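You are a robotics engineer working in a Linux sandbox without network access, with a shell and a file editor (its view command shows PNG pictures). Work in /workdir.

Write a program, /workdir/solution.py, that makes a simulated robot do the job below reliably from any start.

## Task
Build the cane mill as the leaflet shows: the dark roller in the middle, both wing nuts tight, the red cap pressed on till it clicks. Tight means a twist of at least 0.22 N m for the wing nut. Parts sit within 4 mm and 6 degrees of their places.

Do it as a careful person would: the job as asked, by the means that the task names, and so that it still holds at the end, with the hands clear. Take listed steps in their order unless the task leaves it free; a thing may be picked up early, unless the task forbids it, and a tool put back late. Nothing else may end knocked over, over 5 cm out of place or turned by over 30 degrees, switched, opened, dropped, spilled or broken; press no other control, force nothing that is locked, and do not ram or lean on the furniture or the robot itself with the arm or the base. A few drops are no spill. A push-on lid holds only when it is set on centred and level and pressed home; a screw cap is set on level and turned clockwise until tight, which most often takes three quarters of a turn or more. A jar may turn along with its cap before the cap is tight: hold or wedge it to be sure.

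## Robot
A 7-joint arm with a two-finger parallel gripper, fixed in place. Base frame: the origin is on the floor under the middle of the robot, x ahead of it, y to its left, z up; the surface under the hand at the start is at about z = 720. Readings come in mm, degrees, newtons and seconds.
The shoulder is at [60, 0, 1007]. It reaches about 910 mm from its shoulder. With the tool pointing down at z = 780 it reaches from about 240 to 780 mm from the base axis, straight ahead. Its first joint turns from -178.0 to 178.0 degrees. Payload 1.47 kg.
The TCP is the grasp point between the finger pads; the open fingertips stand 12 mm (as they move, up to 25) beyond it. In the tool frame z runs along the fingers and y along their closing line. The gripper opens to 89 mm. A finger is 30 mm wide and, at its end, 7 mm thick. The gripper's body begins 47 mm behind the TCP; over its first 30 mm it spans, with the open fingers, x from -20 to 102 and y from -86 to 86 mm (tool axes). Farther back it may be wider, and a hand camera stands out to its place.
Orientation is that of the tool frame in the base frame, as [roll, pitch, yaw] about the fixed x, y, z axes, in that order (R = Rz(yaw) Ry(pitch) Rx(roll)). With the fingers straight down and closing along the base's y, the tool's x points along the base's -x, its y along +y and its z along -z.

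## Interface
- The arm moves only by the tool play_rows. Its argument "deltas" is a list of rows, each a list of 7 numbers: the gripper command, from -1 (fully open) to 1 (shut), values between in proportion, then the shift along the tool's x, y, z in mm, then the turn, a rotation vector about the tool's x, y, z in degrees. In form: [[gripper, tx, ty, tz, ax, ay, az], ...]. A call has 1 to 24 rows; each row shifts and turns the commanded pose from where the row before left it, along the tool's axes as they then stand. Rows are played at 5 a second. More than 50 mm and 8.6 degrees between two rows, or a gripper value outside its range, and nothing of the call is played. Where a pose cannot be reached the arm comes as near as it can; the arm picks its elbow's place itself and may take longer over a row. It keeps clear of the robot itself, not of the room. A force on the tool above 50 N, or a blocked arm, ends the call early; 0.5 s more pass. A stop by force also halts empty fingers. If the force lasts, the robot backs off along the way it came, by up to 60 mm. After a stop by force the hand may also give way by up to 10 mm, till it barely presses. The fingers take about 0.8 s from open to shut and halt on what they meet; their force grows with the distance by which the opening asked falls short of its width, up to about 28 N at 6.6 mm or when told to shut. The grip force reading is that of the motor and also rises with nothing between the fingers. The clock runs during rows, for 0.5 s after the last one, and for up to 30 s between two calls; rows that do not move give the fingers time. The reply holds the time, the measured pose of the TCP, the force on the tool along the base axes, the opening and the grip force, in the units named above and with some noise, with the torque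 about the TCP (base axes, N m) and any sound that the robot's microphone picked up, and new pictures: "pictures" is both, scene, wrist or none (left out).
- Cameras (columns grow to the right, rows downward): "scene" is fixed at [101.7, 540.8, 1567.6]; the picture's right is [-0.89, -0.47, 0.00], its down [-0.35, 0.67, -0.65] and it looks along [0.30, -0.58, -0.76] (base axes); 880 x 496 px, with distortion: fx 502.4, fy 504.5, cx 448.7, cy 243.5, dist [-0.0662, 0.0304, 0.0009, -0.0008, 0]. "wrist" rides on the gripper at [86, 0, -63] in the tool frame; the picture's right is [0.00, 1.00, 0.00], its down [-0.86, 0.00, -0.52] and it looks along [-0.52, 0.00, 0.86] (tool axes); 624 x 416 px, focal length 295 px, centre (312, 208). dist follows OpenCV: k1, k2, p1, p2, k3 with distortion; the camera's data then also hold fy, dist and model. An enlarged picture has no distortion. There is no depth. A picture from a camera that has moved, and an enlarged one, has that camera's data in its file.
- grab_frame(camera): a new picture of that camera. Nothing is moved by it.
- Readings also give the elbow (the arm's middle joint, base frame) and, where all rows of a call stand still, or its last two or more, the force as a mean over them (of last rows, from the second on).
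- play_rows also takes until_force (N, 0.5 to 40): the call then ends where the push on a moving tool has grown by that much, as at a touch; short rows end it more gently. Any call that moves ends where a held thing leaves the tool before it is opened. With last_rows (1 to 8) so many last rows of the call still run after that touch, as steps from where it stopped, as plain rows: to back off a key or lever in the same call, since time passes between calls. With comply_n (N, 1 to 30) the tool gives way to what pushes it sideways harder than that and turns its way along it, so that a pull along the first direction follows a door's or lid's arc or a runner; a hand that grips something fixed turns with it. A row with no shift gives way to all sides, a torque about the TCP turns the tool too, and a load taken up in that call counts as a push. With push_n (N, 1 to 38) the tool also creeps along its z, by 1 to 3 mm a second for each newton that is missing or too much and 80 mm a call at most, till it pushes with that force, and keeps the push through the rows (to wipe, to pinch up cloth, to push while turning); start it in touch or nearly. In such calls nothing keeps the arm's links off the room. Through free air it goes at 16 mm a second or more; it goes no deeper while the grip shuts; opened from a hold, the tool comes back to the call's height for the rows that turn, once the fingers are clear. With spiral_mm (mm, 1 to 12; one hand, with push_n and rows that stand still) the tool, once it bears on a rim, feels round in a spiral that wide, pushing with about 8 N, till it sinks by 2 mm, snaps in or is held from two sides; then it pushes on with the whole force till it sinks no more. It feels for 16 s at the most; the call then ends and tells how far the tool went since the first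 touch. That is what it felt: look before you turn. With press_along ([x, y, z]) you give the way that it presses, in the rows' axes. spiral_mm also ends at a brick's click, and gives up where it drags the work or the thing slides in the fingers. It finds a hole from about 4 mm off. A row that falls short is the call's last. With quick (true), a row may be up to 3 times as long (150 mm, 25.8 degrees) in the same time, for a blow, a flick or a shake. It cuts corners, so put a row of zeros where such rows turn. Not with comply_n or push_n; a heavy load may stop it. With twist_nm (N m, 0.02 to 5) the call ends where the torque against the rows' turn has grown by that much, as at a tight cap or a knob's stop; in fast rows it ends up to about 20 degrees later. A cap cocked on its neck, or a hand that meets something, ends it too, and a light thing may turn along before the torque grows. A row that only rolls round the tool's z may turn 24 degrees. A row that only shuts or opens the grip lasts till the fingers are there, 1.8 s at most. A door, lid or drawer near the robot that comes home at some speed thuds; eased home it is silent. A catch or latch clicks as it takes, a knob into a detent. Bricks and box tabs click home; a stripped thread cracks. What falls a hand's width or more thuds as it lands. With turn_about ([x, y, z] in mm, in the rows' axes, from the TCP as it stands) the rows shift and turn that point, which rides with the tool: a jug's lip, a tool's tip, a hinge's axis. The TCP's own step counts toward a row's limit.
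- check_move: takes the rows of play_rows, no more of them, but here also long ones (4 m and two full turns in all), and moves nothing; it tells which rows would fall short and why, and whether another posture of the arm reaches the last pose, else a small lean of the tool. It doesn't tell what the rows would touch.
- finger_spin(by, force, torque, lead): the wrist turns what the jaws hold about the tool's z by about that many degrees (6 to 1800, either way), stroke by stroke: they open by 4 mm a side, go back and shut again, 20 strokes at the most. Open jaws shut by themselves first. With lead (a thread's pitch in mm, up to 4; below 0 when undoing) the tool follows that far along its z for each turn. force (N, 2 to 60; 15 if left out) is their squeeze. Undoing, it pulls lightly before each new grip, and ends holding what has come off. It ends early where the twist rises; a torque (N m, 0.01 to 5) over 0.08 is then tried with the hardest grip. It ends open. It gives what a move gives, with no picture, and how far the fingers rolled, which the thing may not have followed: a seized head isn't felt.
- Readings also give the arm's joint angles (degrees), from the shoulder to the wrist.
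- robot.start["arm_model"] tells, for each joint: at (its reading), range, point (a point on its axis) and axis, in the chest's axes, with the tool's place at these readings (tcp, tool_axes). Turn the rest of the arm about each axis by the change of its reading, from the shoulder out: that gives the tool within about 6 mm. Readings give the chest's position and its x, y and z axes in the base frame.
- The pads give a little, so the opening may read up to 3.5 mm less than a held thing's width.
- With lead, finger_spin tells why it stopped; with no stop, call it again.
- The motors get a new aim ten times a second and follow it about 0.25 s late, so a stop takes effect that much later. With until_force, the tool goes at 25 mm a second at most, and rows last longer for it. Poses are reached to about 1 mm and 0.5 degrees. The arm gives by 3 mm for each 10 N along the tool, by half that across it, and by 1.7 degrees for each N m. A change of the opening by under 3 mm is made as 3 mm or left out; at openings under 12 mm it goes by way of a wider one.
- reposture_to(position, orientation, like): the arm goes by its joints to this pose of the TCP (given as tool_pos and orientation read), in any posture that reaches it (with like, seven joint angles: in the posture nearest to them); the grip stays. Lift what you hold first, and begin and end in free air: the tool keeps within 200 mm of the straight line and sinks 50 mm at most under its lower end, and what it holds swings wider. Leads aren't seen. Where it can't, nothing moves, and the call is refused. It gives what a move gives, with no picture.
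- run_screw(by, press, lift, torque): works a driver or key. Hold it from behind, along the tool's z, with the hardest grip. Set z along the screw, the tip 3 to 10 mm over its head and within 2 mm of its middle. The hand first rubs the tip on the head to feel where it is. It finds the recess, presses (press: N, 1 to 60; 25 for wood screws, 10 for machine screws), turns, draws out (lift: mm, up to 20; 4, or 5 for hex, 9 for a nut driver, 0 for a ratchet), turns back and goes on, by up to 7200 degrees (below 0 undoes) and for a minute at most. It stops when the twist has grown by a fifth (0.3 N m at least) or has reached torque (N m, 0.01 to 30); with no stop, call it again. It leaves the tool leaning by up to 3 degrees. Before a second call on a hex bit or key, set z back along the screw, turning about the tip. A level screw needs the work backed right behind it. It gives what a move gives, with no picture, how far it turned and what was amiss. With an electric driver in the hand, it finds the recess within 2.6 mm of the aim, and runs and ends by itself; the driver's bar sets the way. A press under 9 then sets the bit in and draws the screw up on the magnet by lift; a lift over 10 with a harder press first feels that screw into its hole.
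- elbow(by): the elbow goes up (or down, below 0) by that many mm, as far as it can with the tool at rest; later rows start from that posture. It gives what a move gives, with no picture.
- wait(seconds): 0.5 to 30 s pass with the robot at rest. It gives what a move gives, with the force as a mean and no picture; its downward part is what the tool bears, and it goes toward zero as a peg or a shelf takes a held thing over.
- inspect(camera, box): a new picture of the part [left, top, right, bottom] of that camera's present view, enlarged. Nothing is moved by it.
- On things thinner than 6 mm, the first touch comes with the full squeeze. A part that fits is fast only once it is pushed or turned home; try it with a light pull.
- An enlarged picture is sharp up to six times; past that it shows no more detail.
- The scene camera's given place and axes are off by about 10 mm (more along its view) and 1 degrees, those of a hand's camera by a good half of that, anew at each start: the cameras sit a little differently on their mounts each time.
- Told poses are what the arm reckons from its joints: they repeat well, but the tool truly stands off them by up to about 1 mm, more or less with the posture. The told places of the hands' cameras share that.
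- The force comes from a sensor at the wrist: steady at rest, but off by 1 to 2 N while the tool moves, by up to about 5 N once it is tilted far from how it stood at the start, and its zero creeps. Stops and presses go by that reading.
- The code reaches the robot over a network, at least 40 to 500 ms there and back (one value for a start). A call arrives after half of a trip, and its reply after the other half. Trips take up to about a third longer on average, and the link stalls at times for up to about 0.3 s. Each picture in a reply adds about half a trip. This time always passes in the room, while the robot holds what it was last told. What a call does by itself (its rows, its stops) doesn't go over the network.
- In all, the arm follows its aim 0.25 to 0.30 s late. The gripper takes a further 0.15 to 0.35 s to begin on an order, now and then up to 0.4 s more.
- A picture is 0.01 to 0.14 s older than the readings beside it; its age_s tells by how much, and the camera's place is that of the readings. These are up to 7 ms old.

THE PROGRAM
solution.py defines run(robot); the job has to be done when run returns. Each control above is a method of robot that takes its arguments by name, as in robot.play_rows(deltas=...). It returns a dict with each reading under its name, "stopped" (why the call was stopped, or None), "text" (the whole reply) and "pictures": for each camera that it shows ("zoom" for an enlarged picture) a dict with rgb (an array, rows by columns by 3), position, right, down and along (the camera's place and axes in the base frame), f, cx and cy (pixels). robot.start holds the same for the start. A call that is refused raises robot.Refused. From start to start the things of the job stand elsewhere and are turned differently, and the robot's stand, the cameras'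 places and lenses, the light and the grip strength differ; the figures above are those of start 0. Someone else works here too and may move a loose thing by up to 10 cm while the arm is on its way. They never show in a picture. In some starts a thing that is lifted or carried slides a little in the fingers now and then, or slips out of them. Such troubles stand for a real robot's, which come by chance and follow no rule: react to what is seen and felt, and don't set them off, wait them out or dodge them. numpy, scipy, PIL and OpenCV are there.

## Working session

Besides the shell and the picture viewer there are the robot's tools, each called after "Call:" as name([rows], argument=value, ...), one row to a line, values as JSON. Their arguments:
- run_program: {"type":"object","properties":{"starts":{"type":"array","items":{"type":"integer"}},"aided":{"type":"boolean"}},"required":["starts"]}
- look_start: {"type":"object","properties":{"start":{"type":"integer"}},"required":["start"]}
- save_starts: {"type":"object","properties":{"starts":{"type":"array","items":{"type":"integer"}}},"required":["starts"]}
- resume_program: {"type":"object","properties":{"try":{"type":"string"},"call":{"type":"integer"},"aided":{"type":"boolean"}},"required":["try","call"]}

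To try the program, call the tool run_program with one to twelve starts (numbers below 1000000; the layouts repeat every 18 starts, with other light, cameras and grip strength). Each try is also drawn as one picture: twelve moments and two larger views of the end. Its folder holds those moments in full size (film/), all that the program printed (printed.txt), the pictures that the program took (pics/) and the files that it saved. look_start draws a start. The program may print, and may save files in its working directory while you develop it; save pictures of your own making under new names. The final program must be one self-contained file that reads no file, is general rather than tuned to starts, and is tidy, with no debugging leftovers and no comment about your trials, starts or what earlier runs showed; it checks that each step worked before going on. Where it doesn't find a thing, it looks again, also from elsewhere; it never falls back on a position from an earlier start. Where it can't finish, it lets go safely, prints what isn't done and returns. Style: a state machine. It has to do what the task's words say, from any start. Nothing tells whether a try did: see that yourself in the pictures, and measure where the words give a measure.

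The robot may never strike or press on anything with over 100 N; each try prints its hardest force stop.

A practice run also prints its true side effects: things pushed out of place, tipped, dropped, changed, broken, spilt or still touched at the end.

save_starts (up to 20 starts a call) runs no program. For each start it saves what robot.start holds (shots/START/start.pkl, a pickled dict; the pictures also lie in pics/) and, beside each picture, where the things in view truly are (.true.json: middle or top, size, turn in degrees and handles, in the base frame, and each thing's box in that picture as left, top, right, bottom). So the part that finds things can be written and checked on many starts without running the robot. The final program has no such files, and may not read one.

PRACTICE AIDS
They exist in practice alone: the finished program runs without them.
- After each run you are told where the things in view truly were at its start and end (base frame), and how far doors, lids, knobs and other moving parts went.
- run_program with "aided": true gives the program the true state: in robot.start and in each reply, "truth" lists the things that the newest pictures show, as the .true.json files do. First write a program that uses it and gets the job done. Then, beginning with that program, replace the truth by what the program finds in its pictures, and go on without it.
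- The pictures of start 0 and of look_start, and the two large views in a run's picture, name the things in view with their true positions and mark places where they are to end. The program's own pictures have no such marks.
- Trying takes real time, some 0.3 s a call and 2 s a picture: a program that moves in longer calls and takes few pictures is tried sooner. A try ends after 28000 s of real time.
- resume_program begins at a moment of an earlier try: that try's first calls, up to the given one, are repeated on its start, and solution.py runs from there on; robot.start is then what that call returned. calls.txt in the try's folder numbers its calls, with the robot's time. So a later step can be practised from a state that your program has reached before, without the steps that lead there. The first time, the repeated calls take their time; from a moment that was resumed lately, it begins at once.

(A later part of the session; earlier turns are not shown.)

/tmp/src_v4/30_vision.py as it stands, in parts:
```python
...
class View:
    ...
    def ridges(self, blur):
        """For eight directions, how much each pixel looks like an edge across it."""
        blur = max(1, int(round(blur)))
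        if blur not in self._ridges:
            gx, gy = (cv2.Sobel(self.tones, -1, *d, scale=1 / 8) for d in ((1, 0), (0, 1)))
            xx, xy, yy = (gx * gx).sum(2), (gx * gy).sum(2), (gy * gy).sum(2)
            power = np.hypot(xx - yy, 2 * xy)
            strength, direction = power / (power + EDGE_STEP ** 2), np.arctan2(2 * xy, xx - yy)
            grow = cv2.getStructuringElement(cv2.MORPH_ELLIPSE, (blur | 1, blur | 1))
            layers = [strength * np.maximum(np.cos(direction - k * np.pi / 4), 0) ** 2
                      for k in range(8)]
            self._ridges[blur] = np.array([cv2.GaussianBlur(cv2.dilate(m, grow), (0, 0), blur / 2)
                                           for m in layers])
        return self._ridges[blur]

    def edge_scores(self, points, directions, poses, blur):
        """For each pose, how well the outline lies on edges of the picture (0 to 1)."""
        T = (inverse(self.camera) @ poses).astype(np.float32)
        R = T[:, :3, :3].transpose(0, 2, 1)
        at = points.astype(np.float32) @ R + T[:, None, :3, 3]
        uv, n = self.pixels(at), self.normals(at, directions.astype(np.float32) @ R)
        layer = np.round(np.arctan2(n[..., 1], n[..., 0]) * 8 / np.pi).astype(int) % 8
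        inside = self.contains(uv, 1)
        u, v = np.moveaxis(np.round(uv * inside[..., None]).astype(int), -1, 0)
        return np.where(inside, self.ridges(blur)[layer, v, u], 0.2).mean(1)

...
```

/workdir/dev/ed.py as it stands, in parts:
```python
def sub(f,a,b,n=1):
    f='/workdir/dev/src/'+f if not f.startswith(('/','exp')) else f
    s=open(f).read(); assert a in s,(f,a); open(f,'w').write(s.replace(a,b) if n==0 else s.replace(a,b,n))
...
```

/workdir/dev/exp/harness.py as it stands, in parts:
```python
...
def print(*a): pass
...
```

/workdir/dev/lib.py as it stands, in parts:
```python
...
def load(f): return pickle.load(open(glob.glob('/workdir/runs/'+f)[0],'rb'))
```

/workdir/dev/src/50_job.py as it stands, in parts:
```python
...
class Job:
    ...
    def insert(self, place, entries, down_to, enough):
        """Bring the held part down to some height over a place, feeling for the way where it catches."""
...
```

```bash
cd /workdir/dev; cat src/50_job*
```

```text
# --------------------------------------------------------------------------------------
# The job
# --------------------------------------------------------------------------------------

NUT_TORQUE = 0.30       # N m; well over the 0.22 that counts as tight
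THREAD_PITCH = 1.25
GIVE = 0.6              # mm by which the arm yields to a newton along the tool
PATIENCE = 16           # new attempts at one step before the job is given up
TILES = ((0, 0, 324, 216), (300, 0, 624, 216), (0, 150, 324, 366), (300, 150, 624, 366))
NEAR_TILES = ((0, 50, 324, 266), (300, 50, 624, 266))


class State(enum.Enum):
    SURVEY = enum.auto()        # look over the whole table
    SEARCH = enum.auto()        # look closely round a place where a missing thing may be
    CHOOSE = enum.auto()        # plan the next move of a part
    LOCATE = enum.auto()        # look at it again from over it
    PICK = enum.auto()
    SET_DOWN = enum.auto()      # on the table, to be taken again in a better way
    SEAT = enum.auto()          # in the mill
    THREAD = enum.auto()        # start a nut on its stud
    TIGHTEN = enum.auto()
    PRESS = enum.auto()
    CHECK = enum.auto()
    RECOVER = enum.auto()
    LAY_DOWN = enum.auto()      # get rid of a part that is badly held
    DONE = enum.auto()


class Job:
    """Builds the mill. Each state is a method that returns the next state or raises Trouble."""

    def __init__(self, robot):
        self.arm = Arm(robot)
        self.world = World(self.arm.kinematics)
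        self.steps, self.built = leaflet_steps(), []
        self.hue = self.mill = None
        self.plan, self.building = None, False
        self.goal = None        # where the plan's part is to end
        self.grasp = None       # the held part's pose in the tool's frame
        self.grip_opening = 0.0
        self.leads, self.searched, self.surveyed, self.sweeps = [], [], False, 0
        self.troubles, self.attempts = [], 0    # in the present step: the states that failed, the plans made

    def run(self, state=State.SURVEY):
        while state is not State.DONE:
            try:
                state = getattr(self, state.name.lower())()
            except Trouble as trouble:
                print(f"{self.step.name}: {trouble}")
                self.troubles.append(state)
                state = State.RECOVER if len(self.troubles) < PATIENCE + 4 else State.DONE
        left = [step.name for step in self.steps[len(self.built):]]
        print("Not done: " + ", ".join(left) if left else "The mill is built.")

    @property
    def step(self):
        return self.steps[len(self.built)]

    @property
    def part(self):
        return self.plan.thing

    @property
    def held(self):
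        """The held part's pose."""
        return self.arm.tool @ self.grasp

    @property
    def holding(self):
        return self.grasp is not None and abs(self.arm.opening - self.grip_opening) < 2.2

    def bodies(self, *left_out):
        return [t.body for t in self.world.without(*left_out)]

    # ---- moving about

    def go(self, goal, **options):
        stopped = self.arm.move(goal, **options)
        if stopped or self.arm.miss(goal)[0] > 6:
            raise Trouble(f"a move did not arrive ({stopped})")

    def go_high(self, goal, joints=None):
        stopped = self.arm.reposture(goal, joints)
        if stopped:
            raise Trouble(f"a move over the table was stopped ({stopped})")

    def way_up(self, tool, rise, near=None):
        thing = self.part if self.grasp is not None else None
        load = thing and (thing.kind.shape, self.grasp)
        way = self.world.way_up(tool, rise, self.world.without(thing), load, near)
        if not way:
            raise Trouble("there is no free way for the arm")
        return way

    def rise(self, by):
        """Straight up by so much at least, gently at first, and on to a pose over everything."""
        aim = self.arm.aim
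        way, clear = self.way_up(aim, by, self.arm.joints), shifted(aim, UP * min(by, 30))
        stopped = self.arm.follow(between(aim, clear, 10) + between(clear, way.corner)
                                  + between(way.corner, way.top))
        if stopped:
            raise Trouble(f"the way up was stopped ({stopped})")

    def get_clear(self):
        """Up over everything, from wherever the tool is. Returns whether it got there."""
        arm, level = self.arm, self.world.ceiling() + 20
        try:
            self.rise(HOVER * (arm.aim[2, 3] < level))
            return True
        except Trouble:
            return not arm.move(shifted(arm.aim, UP * max(0, level - arm.aim[2, 3])), step=10, until_force=10)

    def come_over(self, tool, height, rise):
        """From over everything to some height over a pose."""
        way, goal = self.way_up(tool, rise), shifted(tool, UP * height)
        self.go_high(way.top, way.joints)
        stopped = self.arm.follow(between(way.top, way.corner) + between(way.corner, goal), rest=2)
        if stopped or self.arm.miss(goal)[0] > 6:
            raise Trouble(f"the way down did not arrive ({stopped})")

    # ---- looking

    def sweep(self):
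        """Views of the whole table, from other places each time."""
        views, aside = [], wrap(9 * self.sweeps, 28)
        stations = [((azimuth + aside, 500, 1150, 33), (None, *TILES)) for azimuth in (-56, -28, 0, 28, 56)]
        stations += [((azimuth + aside, 380, 1100, 8), NEAR_TILES) for azimuth in (48, 16, -16, -48)]
        self.sweeps += 1
        self.arm.set_jaws(FULL_OPENING)
        for station, windows in stations:
            self.go_high(polar_pose(*station, 0, 0))
            views += [self.arm.look(window) for window in windows]
        return views

    def find_mill(self, views):
        """Find the base, and from close views of it, how the camera sits on the hand."""
        arm, self.hue = self.arm, table_hue(views)
        finder = Finder(views, self.hue)
        found = finder.find(MILL, 1, MILL.rests, least=0.2)
        if not found:
            raise Trouble("the mill's base was not found")
        mill = found[0]
        close = best_views(views, BASE, mill.pose, most=3)
        azimuth, radius = polar_of(mill.pose)[:2]
        for z, *attitude in ((260, 0, 0, -125), (200, 0, 0, -40), (260, 15, 12, 40), (200, 0, 0, 110)):
            self.go_high(polar_pose(azimuth, radius - 20, TABLE + 260, *attitude))
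            self.go(shifted(arm.aim, UP * (z - 260)), rest=1)
            close += [arm.look_at(apply(mill.pose, BASE.corners)),
                      arm.look_at(apply(mill.pose, [(SLOT_X, 0, 40), (0, 70, 44), (0, -70, 44)]))]
        self.go(shifted(arm.aim, UP * 60))
        hand_eye, mill.pose, support = calibrate(close, mill.pose)
        if support < 0.55:
            raise Trouble("the mill's base was not seen clearly")
        for view in views:
            view.hand_eye = arm.hand_eye = hand_eye
        self.mill, self.world.table = mill, finder.table
        self.world.things = [mill, find_leaflet([v for v in views if v.f < 1.2 * views[0].f], mill)]

    def forget(self, *things):
        """These things are no longer known; the search for them begins where they were."""
        self.world.things = self.world.without(*things)
        self.leads += [thing.middle for thing in things]

    def moved(self, views, near=None):
        """The loose things (round a point) that the views should show and do not."""
        gone = []
        for thing in self.world.movable():
            if near is None or np.linalg.norm((thing.middle - near)[:2]) < 190:
                others = self.bodies(thing)
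                showing = best_views(views, *thing.body, others, most=2, least=0.7)
                if showing and fit_pose(showing, *thing.body, (2, 2, 0, 0, 0, 2), others, reach=3)[1] < 0.4:
                    gone.append(thing)
        return gone

    def take_stock(self, views, near=None):
        """Find what is missing in new views, and say where to go on."""
        world = self.world
        self.forget(*self.moved(views, near))
        finder = Finder(views, self.hue, world.things, world.table)
        world.things = finder.known
        for kind in world.missing():
            as_laid_out = near is None and not self.built and kind not in (KINGS, PALES)
            finder.find(kind, kind.count - len(world.all(kind)), kind.rests[:1] if as_laid_out else kind.rests, near)
        self.leads += [point for kind in world.missing() for point in finder.blobs(kind, finder.on_table, 2)]
        self.leads = [p for p in self.leads if all(np.linalg.norm((p - q)[:2]) > 45 for q in self.searched)]
        if world.missing() and self.leads and len(self.searched) < (7 if self.surveyed else 3):
            return State.SEARCH
        if world.missing() and not self.surveyed:
            return State.SURVEY
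        self.leads, self.searched, self.surveyed = [], [], False
        return State.CHOOSE

    def refit(self, thing, views):
        """Correct a loose thing's pose from close views, the last of which has to show it."""
        shape, others = thing.kind.shape, self.bodies(thing)
        turns = np.arange(-5, 6) * 110 / shape.radius if thing.kind.period or thing.tilt % 175 > 5 else (0,)
        T = search_pose(views[-1:], shape, thing.pose, 6, 1.0, turns, others)
        T, _ = fit_pose(views, shape, T, (2, 2, 0.2, 0.2, 0.2, 4), others)
        T, support = fit_pose(views[-1:], shape, T, (0.5, 0.5, 0, 0, 0, 0.3), others)
        if support < 0.45:
            raise Trouble(f"the {thing.kind.name} is not where it was")
        change, thing.pose = T @ inverse(thing.pose), T
        return change

    def refit_grasp(self):
        """Look how the part lies between the fingers, where it may have slid or swung."""
        shape, grip, others = self.part.kind.shape, self.plan.hold.grip, self.bodies(self.part)
        views = [self.arm.look_at(apply(self.held, shape.corners), 12)]
        tool = views[0].tool
        T, across = tool @ self.grasp, tool[:3, 1]
        down, at = unit(np.cross(np.cross(across, -UP), across)), apply(T, grip.at)
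        slips = np.array(list(itertools.product(range(-1, 14), np.arange(-4, 5) * min(5, 120 / shape.radius))))
        T = best_of(views, shape, T, [shifted(turned(T, across * a, at), down * d) for d, a in slips], 1.0,
                    others, 0.02 * np.sqrt(np.abs(slips)).sum(1))[1]
        T, support = fit_pose(views, shape, T, (0.3, 1, 0.3, 0.3, 0.5, 3 if grip.round else 0.5), others,
                              axes=np.c_[np.cross(across, down), across, down], about=at)
        if support < 0.4:
            raise Trouble(f"the {self.part.kind.name} was not seen in the hand")
        self.grasp = inverse(tool) @ T
        self.grasp[1, 3] -= apply(self.grasp, grip.at)[1]       # the pads centre it
        self.part.pose = self.held

    def on_shaft(self):
        """Look at the roller under the held part. Returns the part's place on the roller as that stands."""
        goal = self.goal
        roller = min((t for t in self.built if t.kind in (KINGS, PALES)),
                     key=lambda t: np.linalg.norm(t.pose[:2, 3] - goal[:2, 3]))
        shape, upright = roller.kind.shape, pose((*goal[:2, 3], roller.pose[2, 3]), goal[:3, :3])
        top, others = Shape(shape.solids[2:], 0.7), self.bodies(roller)
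        views = [self.arm.look_at(apply(upright, shape.solids[3].corners), 12)]
        T = search_pose(views, top, upright, 3.5, 0.5, np.arange(-45, 45, 3), others)
        T, support = fit_pose(views, top, T, (1.5, 1.5, 0.3, 0, 0, 5), others, reach=0.7)
        if support < 0.3:
            raise Trouble(f"the {roller.kind.name}'s shaft was not seen")
        spin = wrap(heading(T[:3, 0]) - heading(goal[:3, 0]), 90) * bool(self.part.kind.period)
        return pose((*T[:2, 3], goal[2, 3]), turn(UP * spin) @ goal[:3, :3])

    # ---- handling the held part

    def height(self):
        """How far the held part is over its goal."""
        return self.held[2, 3] - self.goal[2, 3]

    def carry_to(self, T, height, **options):
        self.go(shifted(T, UP * height) @ inverse(self.grasp), **options)

    def lower(self, place, entries, force, down_to=0.0):
        """Move the held part down over a place, slowly where it may meet something, till it is resisted."""
        levels, end = [self.height()], down_to or -GIVE * force - 1
        while levels[-1] > end:
            near = levels[-1] < 6 or any(-2.5 < levels[-1] - entry < 6 for entry in entries)
            levels.append(max(levels[-1] - (np.clip(force / 3, 1, 2) if near else 5), end))
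        path = [shifted(place, UP * z) @ inverse(self.grasp) for z in levels[1:]]
        self.arm.follow(path, rest=2, until_force=force)
        if not self.holding:
            raise Trouble(f"the {self.part.kind.name} left the hand")

    def insert(self, place, entries, down_to, enough):
        """Bring the held part down to some height over a place, feeling for the way where it catches."""
        for attempt in range(len(entries) + 2):
            self.lower(place, entries, 6, down_to)
            stuck = self.height()
            if stuck > max(enough, down_to + 2.5):
                self.lower(place, entries, 9, down_to)
            if self.height() < enough:
                return
            if self.height() > stuck - 2.5 and self.part.kind in (GEARS, CRANKS) and attempt:
                self.arm.follow([turned(self.arm.aim, UP * a, place[:3, 3])
                                 for a in (2, 4, 6, 4, 2, 0, -2, -4, -6, -4, -2, 0)], push_n=6)
            if self.height() > stuck - 2.5:
                self.arm.follow([], rest=5, push_n=9, spiral_mm=2.5)
                if self.height() < stuck - 2:
                    place = shifted(place, (self.held[:3, 3] - place[:3, 3]) * (1, 1, 0))
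        raise Trouble(f"the {self.part.kind.name} did not go in")

    def let_go(self):
        self.part.pose, self.grasp = self.held, None
        self.arm.set_jaws(max(self.plan.hold.grip.width, self.arm.opening) + 7)

    def screw(self, degrees, lead=THREAD_PITCH, pace=12.0, **options):
        """Turn the tool clockwise about the stud, sinking by lead for each full turn."""
        angles = np.linspace(0, degrees, int(np.ceil(abs(degrees) / pace)) + 1)[1:]
        return self.arm.follow([shifted(turned(self.arm.aim, -UP * a, self.goal[:3, 3]), -UP * lead * a / 360)
                                for a in angles], **options)

    # ---- states

    def survey(self):
        views = self.sweep()
        if self.mill is None:
            self.find_mill(views)
        self.leads, self.surveyed = [], True
        return self.take_stock(views)

    def search(self):
        point = np.r_[self.leads.pop(0)[:2], TABLE + 20]
        self.searched.append(point)
        ring, views = point + np.c_[circle(SEARCH_RADIUS, sides=8), np.zeros(8)], []
        self.arm.set_jaws(FULL_OPENING)
        for out, left in ((10, -26), (-22, 0), (10, 26)):
            self.go_high(self.world.vantage(point, out + 8 * (len(self.troubles) % 3 - 1), left))
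            views += [self.arm.look(), self.arm.look_at(ring, 0)]
        return self.take_stock(views, point)

    def choose(self):
        if len(self.built) == len(self.steps) or self.attempts > PATIENCE:
            return State.DONE
        self.plan, self.attempts = None, self.attempts + 1
        if not self.world.loose(self.step.kind):
            raise Trouble(f"no {self.step.kind.name} was found")
        self.plan, self.building = self.world.plan_for(self.step, self.mill.pose @ self.step.place)
        self.goal = shifted(self.plan.drop @ inverse(self.plan.hold.tool), -UP * self.step.release * self.building)
        return State.LOCATE

    def locate(self):
        arm, world, plan, part = self.arm, self.world, self.plan, self.part
        corners, middle = apply(part.pose, part.kind.shape.corners), part.middle
        if arm.jaws < FULL_OPENING:
            arm.set_jaws(FULL_OPENING)
        self.go_high(world.vantage(middle, -12, 14 * (-1) ** self.attempts))
        views = [arm.look(), arm.look_at(corners, 20)]
        self.forget(*self.moved(views, middle))
        if self.leads:
            return State.SEARCH
        self.come_over(plan.pick, HOVER, HOVER)
        change = self.refit(part, [views[1], arm.look_at(corners)])
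        plan.pick = change @ plan.pick
        if np.linalg.norm(part.middle - middle) > 2 and world.crowding(
                plan.pick, (plan.hold.grip.width, plan.opening), part.body, world.without(part)) is None:
            self.rise(0)
            return State.CHOOSE
        return State.PICK

    def pick(self):
        arm, plan, grip = self.arm, self.plan, self.plan.hold.grip
        self.world.failed_holds.append(plan.hold)
        arm.set_jaws(plan.opening)
        self.go(shifted(plan.pick, UP * 45))
        if arm.move(plan.pick, step=8, rest=1, until_force=8) and arm.miss(plan.pick)[0] > 2.5:
            raise Trouble(f"the fingers met something on their way to the {self.part.kind.name}")
        at = apply(inverse(arm.tool) @ plan.pick @ inverse(plan.hold.tool), grip.at) * (1, 0, 1)
        arm.set_jaws(0)
        if not -min(5, grip.width / 2) < arm.opening - grip.width < 2:
            arm.set_jaws(plan.opening)
            raise Trouble(f"the {self.part.kind.name} is not between the fingers")
        R = plan.hold.tool[:3, :3].T
        self.grasp, self.grip_opening = pose(at - R @ grip.at, R), arm.opening
        self.world.failed_holds.pop()
        if self.building and self.part.kind is NUTS and np.linalg.norm((self.held - self.goal)[:2, 3]) < 4:
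            return State.TIGHTEN        # it is on its stud already
        self.rise(HOVER)
        return State.SEAT if self.building else State.SET_DOWN

    def set_down(self):
        upright = self.goal[2, 2] > 0.999
        stand = next((t for t in self.world.all(STAND) + self.world.all(BLOCK)
                      if upright and gap((self.part.kind.shape, self.goal), t.body, 1) < 0), None)
        entry = heights(stand.body)[1] - self.goal[2, 3] if stand else 0
        self.come_over(self.plan.drop, entry + 20, HOVER)
        self.refit_grasp()
        if stand:
            self.goal = self.refit(stand, [self.arm.look_at(apply(stand.pose, stand.kind.shape.corners))]) @ self.goal
        self.carry_to(self.goal, entry + 8)
        if stand:
            self.insert(self.goal, (entry,), 0, 5)
        else:
            self.lower(self.goal, (), 3)
        self.let_go()
        self.rise(HOVER)
        if upright:
            return State.CHOOSE
        self.forget(self.part)          # it may have rolled or tipped
        return State.SEARCH

    def seat(self):
        step = self.step
        hover = step.entries[0] - step.release + 20
        self.come_over(self.plan.drop, hover, hover)
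        self.refit_grasp()
        if step.kind is NUTS:
            return State.THREAD
        first = self.on_shaft() if step.caught else self.goal
        self.carry_to(first, step.entries[0] + 7)
        if step.caught:
            self.insert(first, step.entries, step.caught, step.caught + 3)
            self.carry_to(self.goal, step.caught, step=1, rest=1)
        self.arm.clicked, push_fit = False, step.kind in (BUSHES, CAPS)
        self.insert(self.goal, step.entries, step.release, step.entries[-1] + 0.2 if push_fit else 3)
        self.let_go()
        return State.PRESS if push_fit else State.CHECK

    def thread(self):
        arm, entry = self.arm, self.step.entries[0]
        self.screw(-155 - arm.joints[6], lead=0)
        self.goal = pose(self.goal[:3, 3], yaw=heading(self.held[:3, 0]))
        self.carry_to(self.goal, entry + 7)
        self.lower(self.goal, (entry - 2,), 4)
        if not entry - 6 < self.height() < entry + 1:
            raise Trouble("the wing nut did not meet its stud")
        arm.move(shifted(arm.aim, -UP * 2), rest=2)
        if self.screw(270, pace=8, twist_nm=0.12, rest=2):
            self.screw(-155 - arm.joints[6])
            raise Trouble("the wing nut jammed on its stud")
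        level = arm.tool[2, 3]
        easy = shifted(arm.aim, UP * (level - arm.aim[2, 3]))
        arm.move(shifted(easy, UP * 3.5), step=1.5, rest=3)
        if arm.tool[2, 3] > level + 1.8:
            raise Trouble("the wing nut did not take the thread")
        arm.move(easy, step=1.5)
        return State.TIGHTEN

    def tighten(self):
        """Half turns of the wrist till the nut bears, then small ones till it is tight."""
        arm, idle = self.arm, 0.0
        for _ in range(24):
            if arm.joints[6] > 25:
                arm.set_jaws(54)
                self.screw(-180, lead=0, pace=20, rest=2)
                idle = arm.twist
                arm.set_jaws(0)
            if not self.holding:
                raise Trouble("the wings are not between the fingers")
            bears = self.screw(115 - arm.joints[6], twist_nm=0.1, rest=2)
            for _ in range(14 if bears else 0):
                self.screw(1.5, rest=3)
                if arm.twist - idle > NUT_TORQUE:
                    if self.height() > 3.5:
                        raise Trouble("the wing nut jammed on its stud")
                    self.goal = pose(self.goal[:3, 3], yaw=heading(self.held[:3, 0]))
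                    self.let_go()
                    return State.CHECK
        raise Trouble("the wing nut does not get tight")

    def press(self):
        """Press the part home with the fingertips, which also tells how deep it sits."""
        arm, kind = self.arm, self.part.kind
        opening = 0.0 if kind in (STRAINERS, KINGS, PALES, CAPS) else 18.0      # astride a shaft or a stud
        top = kind.shape.corners[np.hypot(*kind.shape.corners[:, :2].T) < 25, 2].max()
        home = pose(self.goal[:3, 3] + UP * (top + fingertip(opening)), arm.aim[:3, :3])
        self.go(shifted(home, UP * (max(self.part.pose[2, 3] - self.goal[2, 3], 0) + 6)), step=15)
        arm.set_jaws(opening)
        arm.move(shifted(home, -UP * 3), step=2, rest=2, until_force=3)

        def is_home():
            return arm.clicked if kind is CAPS else arm.tool[2, 3] - home[2, 3] < 1.2

        for force in (15, 26, 38, 38) if kind in (BUSHES, CAPS) else (15,):
            if not is_home():
                arm.follow([], rest=12, push_n=force, comply_n=2)
        for _ in range(2 * (kind in (BUSHES, CAPS))):
            if not is_home():
                arm.move(shifted(arm.aim, -UP * 2.5), step=1, rest=5)
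        pressed = arm.tool[2, 3] - home[2, 3] < 2.8 and (arm.clicked or kind is not CAPS)
        arm.move(shifted(arm.aim, UP * 30), step=5, rest=2)
        if not pressed:
            raise Trouble(f"the {kind.name} could not be pressed home")
        return State.CHECK

    def check(self):
        """See that the part has stayed in its place."""
        part, place = self.part, self.goal
        shape, others, part.pose = part.kind.shape, self.bodies(part), place
        self.rise(self.step.entries[0] + 15)
        self.go(self.arm.aim @ pose(Y * 60 * (part.kind is STRAINERS)), rest=1)
        views, levels = [self.arm.look_at(apply(place, shape.corners), 20)], np.arange(-12, 25)
        T = best_of(views, shape, place, [shifted(place, UP * z) for z in levels], 1.0, others,
                    0.02 * np.sqrt(np.abs(levels)))[1]
        T, support = fit_pose(views, shape, T, (0.5, 0.5, 0.5, 0.5, 0.5, 3), others, about=T[:3, 3])
        off = T[:3, 3] - place[:3, 3]
        if support < 0.45 or np.hypot(*off[:2]) > 3 or not -7 < off[2] < 4:
            raise Trouble(f"the {part.kind.name} is not in its place")
        part.built_in = True
        self.built.append(part)
        self.plan, self.troubles, self.attempts, self.world.failed_holds = None, [], 0, []
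        return State.CHOOSE

    def recover(self):
        """Go on with a part that is still well held, or else free the hand and look for the part."""
        arm, failed, patient = self.arm, self.troubles[-1], len(self.troubles) < PATIENCE
        if self.grasp is not None:
            if self.holding and failed in (State.SEAT, State.THREAD) and self.troubles.count(failed) % 3 and patient:
                self.rise(self.step.entries[0] + 20)
                return State.SEAT
            guided = (self.building and np.linalg.norm((self.held - self.goal)[:2, 3]) < 4
                      and self.height() < self.step.entries[0] - 1)
            borne = failed is State.TIGHTEN or not self.holding and (
                guided or heights((self.part.kind.shape, self.held))[0] < TABLE + 12)
            if arm.opening > 2 and not borne and failed is not State.LAY_DOWN:
                return State.LAY_DOWN
            self.let_go()
            if guided and failed is State.SEAT and patient:
                return State.PRESS
        if failed is State.CHOOSE:
            self.forget(*self.world.loose(self.step.kind))
        elif self.plan and self.part in self.world.things:
            self.forget(self.part)
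        self.plan = None
        self.get_clear()
        if not patient or self.troubles.count(State.CHOOSE) > 3:
            return State.DONE
        return State.SEARCH if self.leads else State.SURVEY

    def lay_down(self):
        arm, spots = self.arm, self.world.free_spots(self.part)
        if spots and self.get_clear():
            arm.reposture(polar_pose(*polar_of(pose(spots[0]))[:2], *polar_of(arm.aim)[2:]))
        arm.move(shifted(arm.aim, UP * (TABLE - arm.aim[2, 3])), step=5, until_force=4)
        self.let_go()
        self.forget(self.part)
        self.plan = None
        self.get_clear()
        return State.SEARCH if len(self.troubles) < PATIENCE else State.DONE


def run(robot):
    Job(robot).run()
```

```bash
cd /workdir/dev; cat exp/harness.py lib.py findtest.py plantest.py dbuild.py build.py f.sh ed.py; free -m
```

```text
# ---- dev harness
MAX_TROUBLE=4
import re,pickle,time,base64,traceback
np.set_printoptions(precision=1,suppress=True,linewidth=200)
KINDS={k.name:k for k in (MILL,STAND,SHEET,BLOCK,*PARTS)}
class H: n=0; job=None; f=None; t0=0; quiet=0; before=None; sups=None
def log(*a):
    H.f.write(re.sub(r'(?<=[^ ]) +',' ',' '.join(f'{x:.2f}' if isinstance(x,float) else str(x) for x in a)).replace('[ ','[').replace(' ]',']').replace("'",'').replace('until_force','uf')+'\n'); H.f.flush()
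class Spy:
    def __init__(s,r): s._r=r; s.start=r.start; s.Refused=r.Refused
    def __getattr__(s,name):
        f=getattr(s._r,name)
        def g(**k):
            H.n+=1
            try: r=f(**k)
            except s.Refused as e: log(H.n,name,'REFUSED',e); raise
            if name in('inspect','grab_frame'): return r
            if name=='check_move': return r
            if r['stopped']: H.stops.write(f'{H.n} {r["stopped"]}\n'); H.stops.flush()
            o={a:b for a,b in k.items() if a not in('deltas','position','orientation','like')}
            extra=''
            if 'deltas' in k:
                d=np.array(k['deltas']); extra=f'{len(d)}r z{d[:,3].sum():.0f}'
            j=H.job; rel=''
            if j is not None and j.mill is not None and j.grasp is not None:
                R=Rotation.from_euler("xyz", r["orientation"], degrees=True).as_matrix()
                P=inverse(j.mill.pose)@pose(r['tool_pos'],R)@j.grasp; rel=f'part {P[:3,3]} yaw {heading(P[:3,0]):.1f} tilt {angle_between(P[:3,2],UP):.1f}'
            else: rel=f"at {np.array(r['tool_pos'])}"
            if j is not None and 'deltas' in k and not r['stopped'] and 'push_n' not in k:
                A=j.arm.aim
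                for x in k['deltas']: A=A@pose(x[1:4],turn(x[4:]))
                rel+=f" e{np.array(r['tool_pos'])-A[:3,3]}"
            T=[l for l in r['text'].split('\n') if l and not any(l.startswith(x) for x in('clock','tool_pos','orientation','contact_force','wrist_torque','width','grip_force','joint angles','elbow','chest','truth','joints allow','mean force'))]
            T=[re.sub(r'; the commanded pose.*','',l).replace('the force on the tool changed by as much as was asked','touch').replace('stopped in row ','@').replace('the tool went since the first touch','went') for l in T]
            log(f'  {H.n} t{r["clock"]:.0f}',name.replace('play_rows','rows'),extra,o or '','->',rel,'F',np.array(r.get('mean force',r['contact_force'])),'Mz %.2f'%r['wrist_torque'][2],'w',r['width'],' | '.join(T)[:330])
            return r
        return g
def overlay(view,items,name):
    im=view.rgb.copy()
    for sh,T,col,others in items:
        p,d=view.outline(sh,T,others,most=3000)
        for u in view.project(apply(T,p)): cv2.circle(im,(int(round(u[0]*16)),int(round(u[1]*16))),9,col,-1,cv2.LINE_AA,4)
    cv2.imwrite(f'ov_{H.n:04d}_{name}.jpg',im[...,::-1],[cv2.IMWRITE_JPEG_QUALITY,92])
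_fit=fit_pose
def fit_pose(views,shape,T,spread,others=(),*a,**k):
    P,s=_fit(views,shape,T,spread,others,*a,**k)
    name=next((k.name for k in KINDS.values() if k.shape is shape),'x').replace(' ','_')
    if H.sups is not None: H.sups.append((name,s))
    if not H.quiet:
        R=views[0].tool[:3,:3]; T=H.before if H.before is not None else T; H.before=None
        log(f'  {H.n} fit {name} s {s:.2f} d(tool) {R.T@(apply(P,shape.middle)-apply(T,shape.middle))} rot {R.T@turn_of(P[:3,:3]@T[:3,:3].T)}')
        overlay(views[-1],[(shape,P,(0,255,0),others)],name)
    return P,s
def hinted(name,f):
    m=getattr(Job,name)
    def g(s,*a,**k):
        H.before=f(s,*a)
        return m(s,*a,**k)
    setattr(Job,name,g)
hinted('refit',lambda s,t,*a:t.pose); hinted('check',lambda s:s.goal); hinted('refit_grasp',lambda s:s.held); hinted('on_shaft',lambda s:pose((*s.goal[:2,3],TABLE+32.3),s.goal[:3,:3]))
_fm=Job.moved
def moved(s,views,near=None):
    H.quiet+=1; H.sups=[]
    r=_fm(s,views,near); H.quiet-=1
    if H.sups: log(f'  {H.n} review',' '.join(f'{n[:4]}{v:.2f}' for n,v in sorted(H.sups,key=lambda x:x[1])[:3]),'moved',[(t.kind.name,t.middle) for t in r])
    H.sups=None
    return r
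Job.moved=moved
_rate=Finder.rate
def rate(s,*a,**k):
    r=_rate(s,*a,**k); H.rated+=r; return r
Finder.rate=rate; H.rated=[]
_fmi=Job.take_stock
def take_stock(s,views,near=None):
    old=list(s.world.things); H.rated=[]; r=_fmi(s,views,near); new=[t for t in s.world.things if t not in old]; sc={id(t):x for x,t in H.rated}
    log('  found',[f'{t.kind.name} {t.middle}@{t.tilt:.0f} s{sc[id(t)]:.2f}' for t in new] if len(new)<6 else f'{len(new)} min {min(sc[id(t)] for t in new):.2f}','missing',[k.name for k in s.world.missing()],'leads',[p.round() for p in s.leads])
    if len(views)<10: pickle.dump(dict(snap=snapshot(s),near=near,new=[s.world.things.index(t) for t in new],views=pack(views)),open(f'search{H.n}.pkl','wb'))
    return r
Job.take_stock=take_stock
def lean(T): return angle_between(T[:3,2],-UP)
def pack(v): return [dict(rgb=cv2.imencode('.png',x.rgb)[1],f=x.f,centre=x.centre,tool=x.tool,opening=x.opening) for x in v]
def quiet(f):
    def g(*a,**k):
        H.quiet+=1
        try: return f(*a,**k)
        finally: H.quiet-=1
    return g
Finder.find=quiet(Finder.find); calibrate=quiet(calibrate); find_leaflet=quiet(find_leaflet)
_sweep=Job.sweep
def sweep(s):
    v=_sweep(s)
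    pickle.dump(pack(v),open(f'sweep{s.sweeps}.pkl','wb'))
    return v
Job.sweep=sweep
def snapshot(j):
    w=j.world
    return dict(things=[(t.kind.name,t.pose,t.built_in) for t in w.things],built=[w.things.index(t) for t in j.built],table=w.table,hue=j.hue,he=j.arm.hand_eye,n=H.n,sweeps=j.sweeps,jaws=j.arm.jaws,
                start={k:(v if k!='pictures' else {'wrist':{**v['wrist'],'rgb':np.zeros((416,624,0),np.uint8)}}) for k,v in j.arm.robot.start.items() if k in('arm_model','chest position','pictures')})
def restore(j,d):
    w=j.world; w.things=[Thing(KINDS[n],T,b) for n,T,b in d['things']]; j.built=[w.things[i] for i in d['built']]
    w.table=d['table']; j.hue=d['hue']; j.arm.hand_eye=d['he']; H.n=d['n']; j.sweeps=d['sweeps']; j.mill=w.all(MILL)[0]; j.arm.jaws=d['jaws']
def traced(name):
    f=getattr(Job,name)
    def g(s):
        if name=='choose':
            pickle.dump(snapshot(s),open(f'snap_{H.n}.pkl','wb'))
            if len(s.built)>=STOP_AT: return State.DONE
        log(f'{H.n} [{time.time()-H.t0:.0f}s] {name.upper()}',s.steps[min(len(s.built),len(s.steps)-1)].name)
        try: r=f(s)
        except Trouble as e:
            log(f'{H.n} TROUBLE in {name}:',e)
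            if len(s.troubles)>=MAX_TROUBLE: raise SystemError(str(e))
            raise
        if name=='survey':
            log('  he',s.arm.hand_eye[:3,3]-NOMINAL_HAND_EYE[:3,3],'mill',s.mill.pose[:3,3],heading(s.mill.pose[:3,0]))
        if name=='choose' and r is State.LOCATE:
            p=s.plan; h=p.hold
            log(f'  plan {p.thing.kind.name} {p.thing.middle}@{p.thing.tilt:.0f} build={s.building} g{p.thing.kind.grips.index(h.grip)} hc{h.cost:.1f} c{p.cost:.1f} lean {lean(p.pick):.0f}/{lean(p.drop):.0f} spin {polar_of(p.pick)[5]:.0f}/{polar_of(p.drop)[5]:.0f} to {p.drop[:3,3]}')
        return r
    setattr(Job,name,g)
for st in State:
    if hasattr(Job,st.name.lower()): traced(st.name.lower())
_print=print
def print(*a): pass
def run(robot):
    H.f=open('log.txt','w'); H.stops=open('stops.txt','w'); H.t0=time.time(); cv2.setNumThreads(1)
    spy=Spy(robot); d=pickle.loads(base64.b64decode(RESUME)) if RESUME else None
    if d: spy.start={**robot.start,**d['start']}
    j=H.job=Job(spy)
    if d: restore(j,d)
    try:
        if 'EXPERIMENT' in globals(): EXPERIMENT(j)
        else: j.run(State.CHOOSE if d else State.SURVEY)
    except Exception as e:
        log(traceback.format_exc() if not isinstance(e,Trouble) else ''); _print('ENDED',repr(e))
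    _print(f'built {len(j.built)} calls {H.n} real {time.time()-H.t0:.0f}s cpu {time.process_time():.0f}s')
import sys; sys.path.insert(0,'/workdir/dev')
import tk,pickle,json,time,glob,os; G=tk.load(45); globals().update(G)
np.set_printoptions(precision=1,suppress=True,linewidth=170)
KINDS={k.name:k for k in (MILL,STAND,SHEET,BLOCK,*PARTS)}
def unpack(L,he):
    out=[]
    for d in L:
        C=d['tool']@NOMINAL_HAND_EYE
        out.append(View(dict(rgb=cv2.imdecode(d['rgb'],1),f=d['f'],cx=d['centre'][0]+.5,cy=d['centre'][1]+.5,position=C[:3,3],right=C[:3,0],down=C[:3,1],along=C[:3,2]),he,d['opening']))
    return out
def world_of(d):
    w=World(Kinematics(d['start'])); w.things=[Thing(KINDS[n],T,b) for n,T,b in d['things']]; w.table=d['table']; return w
def load(f): return pickle.load(open(glob.glob('/workdir/runs/'+f)[0],'rb'))
exec(open('/workdir/dev/lib.py').read())
def one(s):
    he,L,table=pickle.load(open(f'survey/found{s}.pkl','rb'))
    W=[View(v['pic'],he,88.8) for v in pickle.load(open(f'survey/{s}.pkl','rb'))]
    old=[Thing(KINDS[n],T) for n,T in L]; t=time.time(); hue=table_hue(W); mill=old[0]
    F=Finder(W,hue,[mill,find_leaflet([v for v in W if v.f<1.2*W[0].f],mill)])
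    log=[]; rate=F.rate
    def spy(*a,**k): r=rate(*a,**k); log.extend(r); return r
    F.rate=spy
    for k in(STAND,BLOCK,*PARTS): F.find(k,k.count,k.rests if ALL or k in(KINGS,PALES) else k.rests[:1])
    out=f'== {s} t={time.time()-t:.0f}'
    for k in (STAND,BLOCK,*PARTS):
        got=[x for x in F.known if x.kind is k]; sc=[r[0] for r in log if r[1] in got]
        rej=[r for r in log if r[1].kind is k and not F.clashes(r[1])]
        err=max([min([np.linalg.norm(a.middle-b.middle)+abs(a.tilt-b.tilt)/5 for a in got]+[999]) for b in old if b.kind is k]+[0])
        if len(got)!=k.count or err>4 or min(sc+[1])<.66 or max([r[0] for r in rej]+[0])>.52:
            out+=f' | {k.name} {len(got)}/{k.count} err {err:.0f} min {min(sc+[1]):.2f} rej {max([r[0] for r in rej]+[0]):.2f}'
    return out
if __name__=='__main__':
    ALL=sys.argv[1]=='all'; import multiprocessing as mp; cv2.setNumThreads(1)
    with mp.Pool(2) as p:
        for o in p.imap(one,[int(a) for a in sys.argv[2:]]): print(o,flush=True)
exec(open('/workdir/dev/lib.py').read())
np.set_printoptions(precision=0)
def lean(T): return angle_between(T[:3,2],-UP)
def desc(p):
    h=p.hold; return f'g{p.thing.kind.grips.index(h.grip)} hc{h.cost:.1f} c{p.cost:.1f} L{lean(p.pick):.0f}/{lean(p.drop):.0f}'
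def layout(s):
    he,L,table=pickle.load(open(f'survey/found{s}.pkl','rb'))
    st=pickle.load(open(f'/workdir/shots/{s}/start.pkl','rb'))
    w=World(Kinematics(st)); w.table=table
    w.things=[Thing(KINDS[n],T) for n,T in L if n!='leaflet']; mill=w.all(MILL)[0]
    if s!=9: w.things.append(Thing(SHEET,mill.pose@pose((165,-30,0))))
    return w,mill
def settle(p):
    T=p.drop@inverse(p.hold.tool); k=p.thing.kind; t=angle_between(T[:3,2],UP); m=apply(T,k.shape.middle)
    if 1<t<k.rights+1:
        R=turn(unit(np.cross(T[:3,2],UP))*t)@T[:3,:3]; return resting(k.shape,R,*m[:2])
    if k is NUTS and abs(t-90)<1: return resting(k.shape,T[:3,:3]@turn(UP*(19 if abs(T[2,0])<.1 else 0)),*m[:2])
    return T
def do_step(w,mill,step):
    goal=mill.pose@step.place; out=''; t1=time.time()
    for n in range(5):
        try: p,b=w.plan_for(step,goal)
        except Trouble: out+=f' NO PLAN {[(t.middle,round(t.tilt)) for t in w.loose(step.kind)]}'; p=None; break
        if b: out+=f' build {desc(p)}'; break
        T=p.drop@inverse(p.hold.tool); out+=f' {p.thing.middle[:2]}@{p.thing.tilt:.0f}>{angle_between(T[:3,2],UP):.0f} {desc(p)};'; p.thing.pose=settle(p)
    else: out+=' LOOP'
    t=p.thing if p else w.loose(step.kind)[0]; t.pose=goal if not p or not b else shifted(p.drop@inverse(p.hold.tool),-UP*step.release); t.built_in=True
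    return out+f' {time.time()-t1:.0f}s',n,p
def one(s):
    w,mill=layout(s); out=f'== {s}\n'; t0=time.time()
    for step in leaflet_steps():
        o,n,p=do_step(w,mill,step)
        if VERB or not p or p.cost>6 or n>(step.kind is NUTS) or step.kind is NUTS and s<3: out+=f'  {step.name}:{o}\n'
    return out[:-1]+f'  t={time.time()-t0:.0f}\n'
if __name__=='__main__':
    S=[int(a) for a in sys.argv[1:]]; VERB=len(S)<2
    import multiprocessing as mp
    with mp.Pool(2) as p:
        for o in p.imap(one,S): print(o,end='',flush=True)
# usage: dbuild.py stop_at [snapshot|-] [extra files]
import sys,subprocess,base64,os
os.chdir('/workdir/dev')
snap=sys.argv[2] if len(sys.argv)>2 and sys.argv[2]!='-' else None
open('/tmp/cfg.py','w').write(f"STOP_AT={sys.argv[1]}\nRESUME={base64.b64encode(open(snap,'rb').read()) if snap else None!r}\n")
subprocess.run(['python','build.py','99','/tmp/cfg.py','exp/harness.py',*sys.argv[3:]])
# usage: build.py [upto] [extra files...]  -> /workdir/solution.py
import sys,glob,os
here=os.path.dirname(os.path.abspath(__file__))
upto=int(sys.argv[1]) if len(sys.argv)>1 else 99
s=''.join(open(f).read() for f in sorted(glob.glob(here+'/src/*.py')) if int(os.path.basename(f)[:2])<=upto)
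for f in sys.argv[2:]: s+='\n'+open(f).read()
s=s.rstrip()+'\n'
compile(s,'solution.py','exec')
open('/workdir/solution.py','w').write(s); print(len(s.splitlines()),'lines')
#!/bin/bash
# compact view of a log: states, fits, stops and guarded moves.  usage: f.sh run [from_call] [to_call]
awk -v a=${2:-0} -v b=${3:-99999} '{n=$1+0; if(n>0)c=n} c>=a&&c<=b' /workdir/runs/$1*/log.txt | grep -E "s\] |TROUBLE|fit |plan |@[0-9]|\{|found|moved \[\(|Error|^X|sound|click|thud" | grep -vE "\] (CHOOSE|LOCATE|PICK|CHECK)|uf: 8\} -> at [^@]*$" | sed -E 's/ t[0-9]+ rows//; s/ rot \[[^]]*\]//' | cut -c1-${W:-190}
def sub(f,a,b,n=1):
    f='/workdir/dev/src/'+f if not f.startswith(('/','exp')) else f
    s=open(f).read(); assert a in s,(f,a); open(f,'w').write(s.replace(a,b) if n==0 else s.replace(a,b,n))
def between(f,start,end,new):
    """replace from the start marker up to (not including) the end marker"""
    f='/workdir/dev/src/'+f if not f.startswith(('/','exp')) else f
    s=open(f).read(); i=s.index(start); j=len(s) if end is None else s.index(end,i+1)
    open(f,'w').write(s[:i]+new+s[j:])
               total        used        free      shared  buff/cache   available
Mem:            3984        3076         938          13         188         908
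Swap:              0           0           0
```

```bash
pkill -f findtest.py; cd /workdir/dev; cat /tmp/find.txt; sed -n 85,100p src/35_finding.py; python - <<'E'
import pickle
v=pickle.load(open('survey/0.pkl','rb')); print(len(v),{x['pic']['rgb'].shape for x in v})
E
python - <<'E'
import sys; sys.path.insert(0,'/workdir/dev')
from ed import *
sub('30_vision.py','''        """For eight directions, how much each pixel looks like an edge across it."""
        blur = max(1, int(round(blur)))
''','''        """For eight directions, how much each pixel looks like an edge across it (0 to 255)."""
        blur = min((1, 2, 3, 4, 5, 6, 8, 10, 13, 17, 22), key=lambda b: abs(b - blur))
''')
sub('30_vision.py','''            layers = [strength * np.maximum(np.cos(direction - k * np.pi / 4), 0) ** 2
                      for k in range(8)]
''','''            layers = [np.uint8(255 * strength * np.maximum(np.cos(direction - k * np.pi / 4), 0) ** 2)
                      for k in range(8)]
''')
sub('30_vision.py','self.ridges(blur)[layer, v, u], 0.2)','self.ridges(blur)[layer, v, u] / 255, 0.2)')
E
sed -i 's/    return out$/    import resource; return out+f" mem {resource.getrusage(0).ru_maxrss>>10}"/' findtest.py; timeout 560 python findtest.py usual 1 2 3 4 6 7 8 9 10 11 12 13 14 15 16 17
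```

```text
== 0 t=36
== 1 t=41 | strainer 1/1 err 228 min 0.95 rej 0.00
== 2 t=46 | pale roller 2/2 err 0 min 0.74 rej 0.72
== 3 t=44 | strainer 1/1 err 5 min 0.78 rej 0.00
== 4 t=43 | wing nut 1/2 err 0 min 0.80 rej 0.29
== 5 t=40
        usual = np.array([np.median(coarse[bare, 0] if bare.any() else coarse[..., 0]), *hue], np.float32)
        near = cv2.GaussianBlur(np.float32(np.dstack([coarse - usual, bare]) * bare[..., None]),
                                (0, 0), view.f / 90)
        ground = cv2.resize(usual + near[..., :3] / (near[..., 3:] + 0.1), view.rgb.shape[1::-1])
        tones, shares = cv2.split(colours(view) - ground), {}
        for paint, ranges in PAINTS.items():
            inside = np.minimum.reduce([np.minimum(tone - low, high - tone) / soft
                                        for tone, (low, high), soft in zip(tones, ranges, SOFTNESS)])
            shares[paint] = np.uint8(255 * np.clip(0.5 + inside / 4, 0, 1))
        return shares

    def _table_outline(self):
        bare = cv2.morphologyEx(np.uint8(self.level("table", TABLE) > 0.5), cv2.MORPH_OPEN, np.ones((5, 5)))
        labels, count = ndimage.label(bare)
        if not count:
            raise Trouble("the table was not seen")
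25 {(416, 624, 3)}
== 1 t=41 | strainer 1/1 err 228 min 0.95 rej 0.00 mem 459
== 2 t=39 | pale roller 2/2 err 0 min 0.74 rej 0.72 mem 457
== 3 t=39 | strainer 1/1 err 5 min 0.78 rej 0.00 mem 763
== 4 t=39 | wing nut 1/2 err 0 min 0.80 rej 0.29 mem 764
== 6 t=36 mem 1067
== 7 t=46 | gear 3/3 err 5 min 0.64 rej 0.00 | pale roller 1/2 err 250 min 0.72 rej 0.49 | bush 6/6 err 6 min 0.68 rej 0.00 | wing nut 2/2 err 8 min 0.62 rej 0.30 mem 1063
== 8 t=34 | pale roller 2/2 err 5 min 0.81 rej 0.00 | bush 6/6 err 6 min 0.77 rej 0.00 mem 1365
== 9 t=51 | strainer holder 0/1 err 0 min 1.00 rej 0.51 | pale roller 2/2 err 4 min 0.73 rej 0.31 | bush 6/6 err 5 min 0.78 rej 0.00 | strainer 0/1 err 0 min 1.00 rej 0.50 | wing nut 1/2 err 0 min 0.85 rej 0.33 mem 1365
== 10 t=41 | rack 1/1 err 0 min 0.60 rej 0.54 | strainer holder 1/1 err 0 min 0.76 rej 0.56 | crank 1/1 err 2 min 0.64 rej 0.55 | pillar 2/2 err 7 min 0.70 rej 0.54 | pale roller 2/2 err 1 min 0.63 rej 0.45 | bush 5/6 err 254 min 0.67 rej 0.58 | red cap 1/1 err 4 min 0.66 rej 0.00 | wing nut 1/2 err 1 min 0.62 rej 0.31 mem 1679
== 11 t=57 | gear 2/3 err 237 min 0.67 rej 0.56 | head beam 1/1 err 0 min 0.62 rej 0.49 | crank 1/1 err 0 min 0.62 rej 0.41 | pillar 2/2 err 0 min 0.60 rej 0.41 | dark roller 1/1 err 0 min 0.65 rej 0.27 | pale roller 1/2 err 0 min 0.63 rej 0.43 | bush 5/6 err 167 min 0.63 rej 0.57 | strainer 1/1 err 437 min 0.80 rej 0.68 | wing nut 2/2 err 171 min 0.64 rej 0.61 mem 1683
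== 12 t=39 mem 1970
```

```bash
pkill -f findtest.py; cd /workdir/dev; timeout 280 python plantest.py 0; timeout 280 python plantest.py 2 3 4 7 2>&1 | tail -40
```

```text
== 0
  strainer: build g0 hc0.0 c1.3 L0/0 1s
  middle lower bush: build g0 hc0.0 c0.4 L0/0 4s
  left lower bush: build g0 hc0.0 c1.0 L0/0 3s
  right lower bush: build g0 hc0.0 c1.0 L0/0 2s
  middle roller: build g0 hc0.0 c0.0 L0/0 0s
  left roller: build g0 hc0.0 c0.1 L0/0 0s
  right roller: build g0 hc0.0 c0.0 L0/0 0s
  left pillar: build g0 hc0.0 c0.1 L0/0 5s
  right pillar: [ 554. -522.]@0>0 g0 hc0.0 c1.2 L10/10; build g0 hc0.0 c0.1 L0/0 18s
  head beam: [ 461. -289.]@0>0 g0 hc0.0 c0.0 L0/0; [ 503. -359.]@0>0 g0 hc0.0 c0.0 L0/0; [ 503. -359.]@0>0 g0 hc0.0 c0.0 L0/0; [ 503. -359.]@0>0 g0 hc0.0 c0.0 L0/0; [ 503. -359.]@0>0 g0 hc0.0 c0.0 L0/0; LOOP 2s
  middle upper bush: build g0 hc0.0 c0.4 L0/0 1s
  left upper bush: build g0 hc0.0 c0.5 L0/0 1s
  right upper bush: build g0 hc0.0 c0.5 L0/0 0s
  left wing nut: [709. 199.]@90>30 g1 hc2.0 c5.6 L0/60; build g0 hc0.0 c0.3 L0/0 2s
  right wing nut: [318. -24.]@90>90 g1 hc2.0 c2.0 L0/0; [432. 215.]@90>90 g4 hc3.2 c4.6 L9/10; [432. 215.]@90>90 g4 hc4.0 c5.2 L1/20; [432. 215.]@90>90 g4 hc4.0 c5.2 L1/20; [432. 215.]@90>90 g4 hc4.0 c5.2 L1/20; LOOP 4s
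  middle gear: build g0 hc0.0 c0.0 L0/0 1s
  left gear: build g0 hc0.0 c0.1 L0/0 1s
  right gear: build g0 hc0.0 c0.0 L0/0 0s
  crank: build g0 hc0.0 c0.5 L0/0 0s
  red cap: build g0 hc0.0 c0.2 L0/0 0s  t=47
== 2
  right roller: [753. 498.]@90>90 g1 hc2.0 c7.4 L45/45; [484. 381.]@90>0 g1 hc2.0 c8.2 L33/57; [650. 370.]@0>0 g0 hc0.0 c1.2 L10/10; [650. 370.]@0>0 g0 hc0.0 c1.2 L10/10; [650. 370.]@0>0 g0 hc0.0 c1.2 L10/10; LOOP 9s
  head beam: [683. -24.]@0>0 g2 hc2.0 c2.5 L0/0; [484. 381.]@0>0 g0 hc0.0 c0.0 L0/0; [484. 381.]@0>0 g0 hc0.0 c0.0 L0/0; [484. 381.]@0>0 g0 hc0.0 c0.0 L0/0; [484. 381.]@0>0 g0 hc0.0 c0.0 L0/0; LOOP 2s
  right upper bush: [601. 587.]@0>0 g0 hc0.0 c2.4 L20/20; build g0 hc0.0 c0.5 L0/0 1s
  left wing nut: [373. 114.]@90>30 g1 hc2.0 c6.9 L0/60; build g0 hc0.0 c0.3 L0/0 2s
  right wing nut: [341.  23.]@90>30 g1 hc2.0 c6.9 L0/60; build g0 hc0.0 c0.3 L0/0 1s  t=30
== 3
  right pillar: [ 655. -466.]@0>0 g0 hc0.0 c1.2 L10/10; build g0 hc0.0 c0.1 L0/0 1s
  head beam: [ 385. -363.]@0>0 g0 hc0.0 c0.0 L0/0; [ 368. -381.]@0>0 g0 hc0.0 c0.0 L0/0; [ 368. -381.]@0>0 g0 hc0.0 c0.0 L0/0; [ 368. -381.]@0>0 g0 hc0.0 c0.0 L0/0; [ 368. -381.]@0>0 g0 hc0.0 c0.0 L0/0; LOOP 2s  t=25
multiprocessing.pool.RemoteTraceback: 
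"""
Traceback (most recent call last):
  File "/workdir/dev/plantest.py", line 32, in one
    o,n,p=do_step(w,mill,step)
          ~~~~~~~^^^^^^^^^^^^^
  File "/workdir/dev/plantest.py", line 27, in do_step
    t=p.thing if p else w.loose(step.kind)[0]; t.pose=goal if not p or not b else shifted(p.drop@inverse(p.hold.tool),-UP*step.release); t.built_in=True
                        ~~~~~~~~~~~~~~~~~~^^^
IndexError: list index out of range
"""

The above exception was the direct cause of the following exception:

Traceback (most recent call last):
  File "/workdir/dev/plantest.py", line 39, in <module>
    for o in p.imap(one,S): print(o,end='',flush=True)
             ~~~~~~^^^^^^^
IndexError: list index out of range
```

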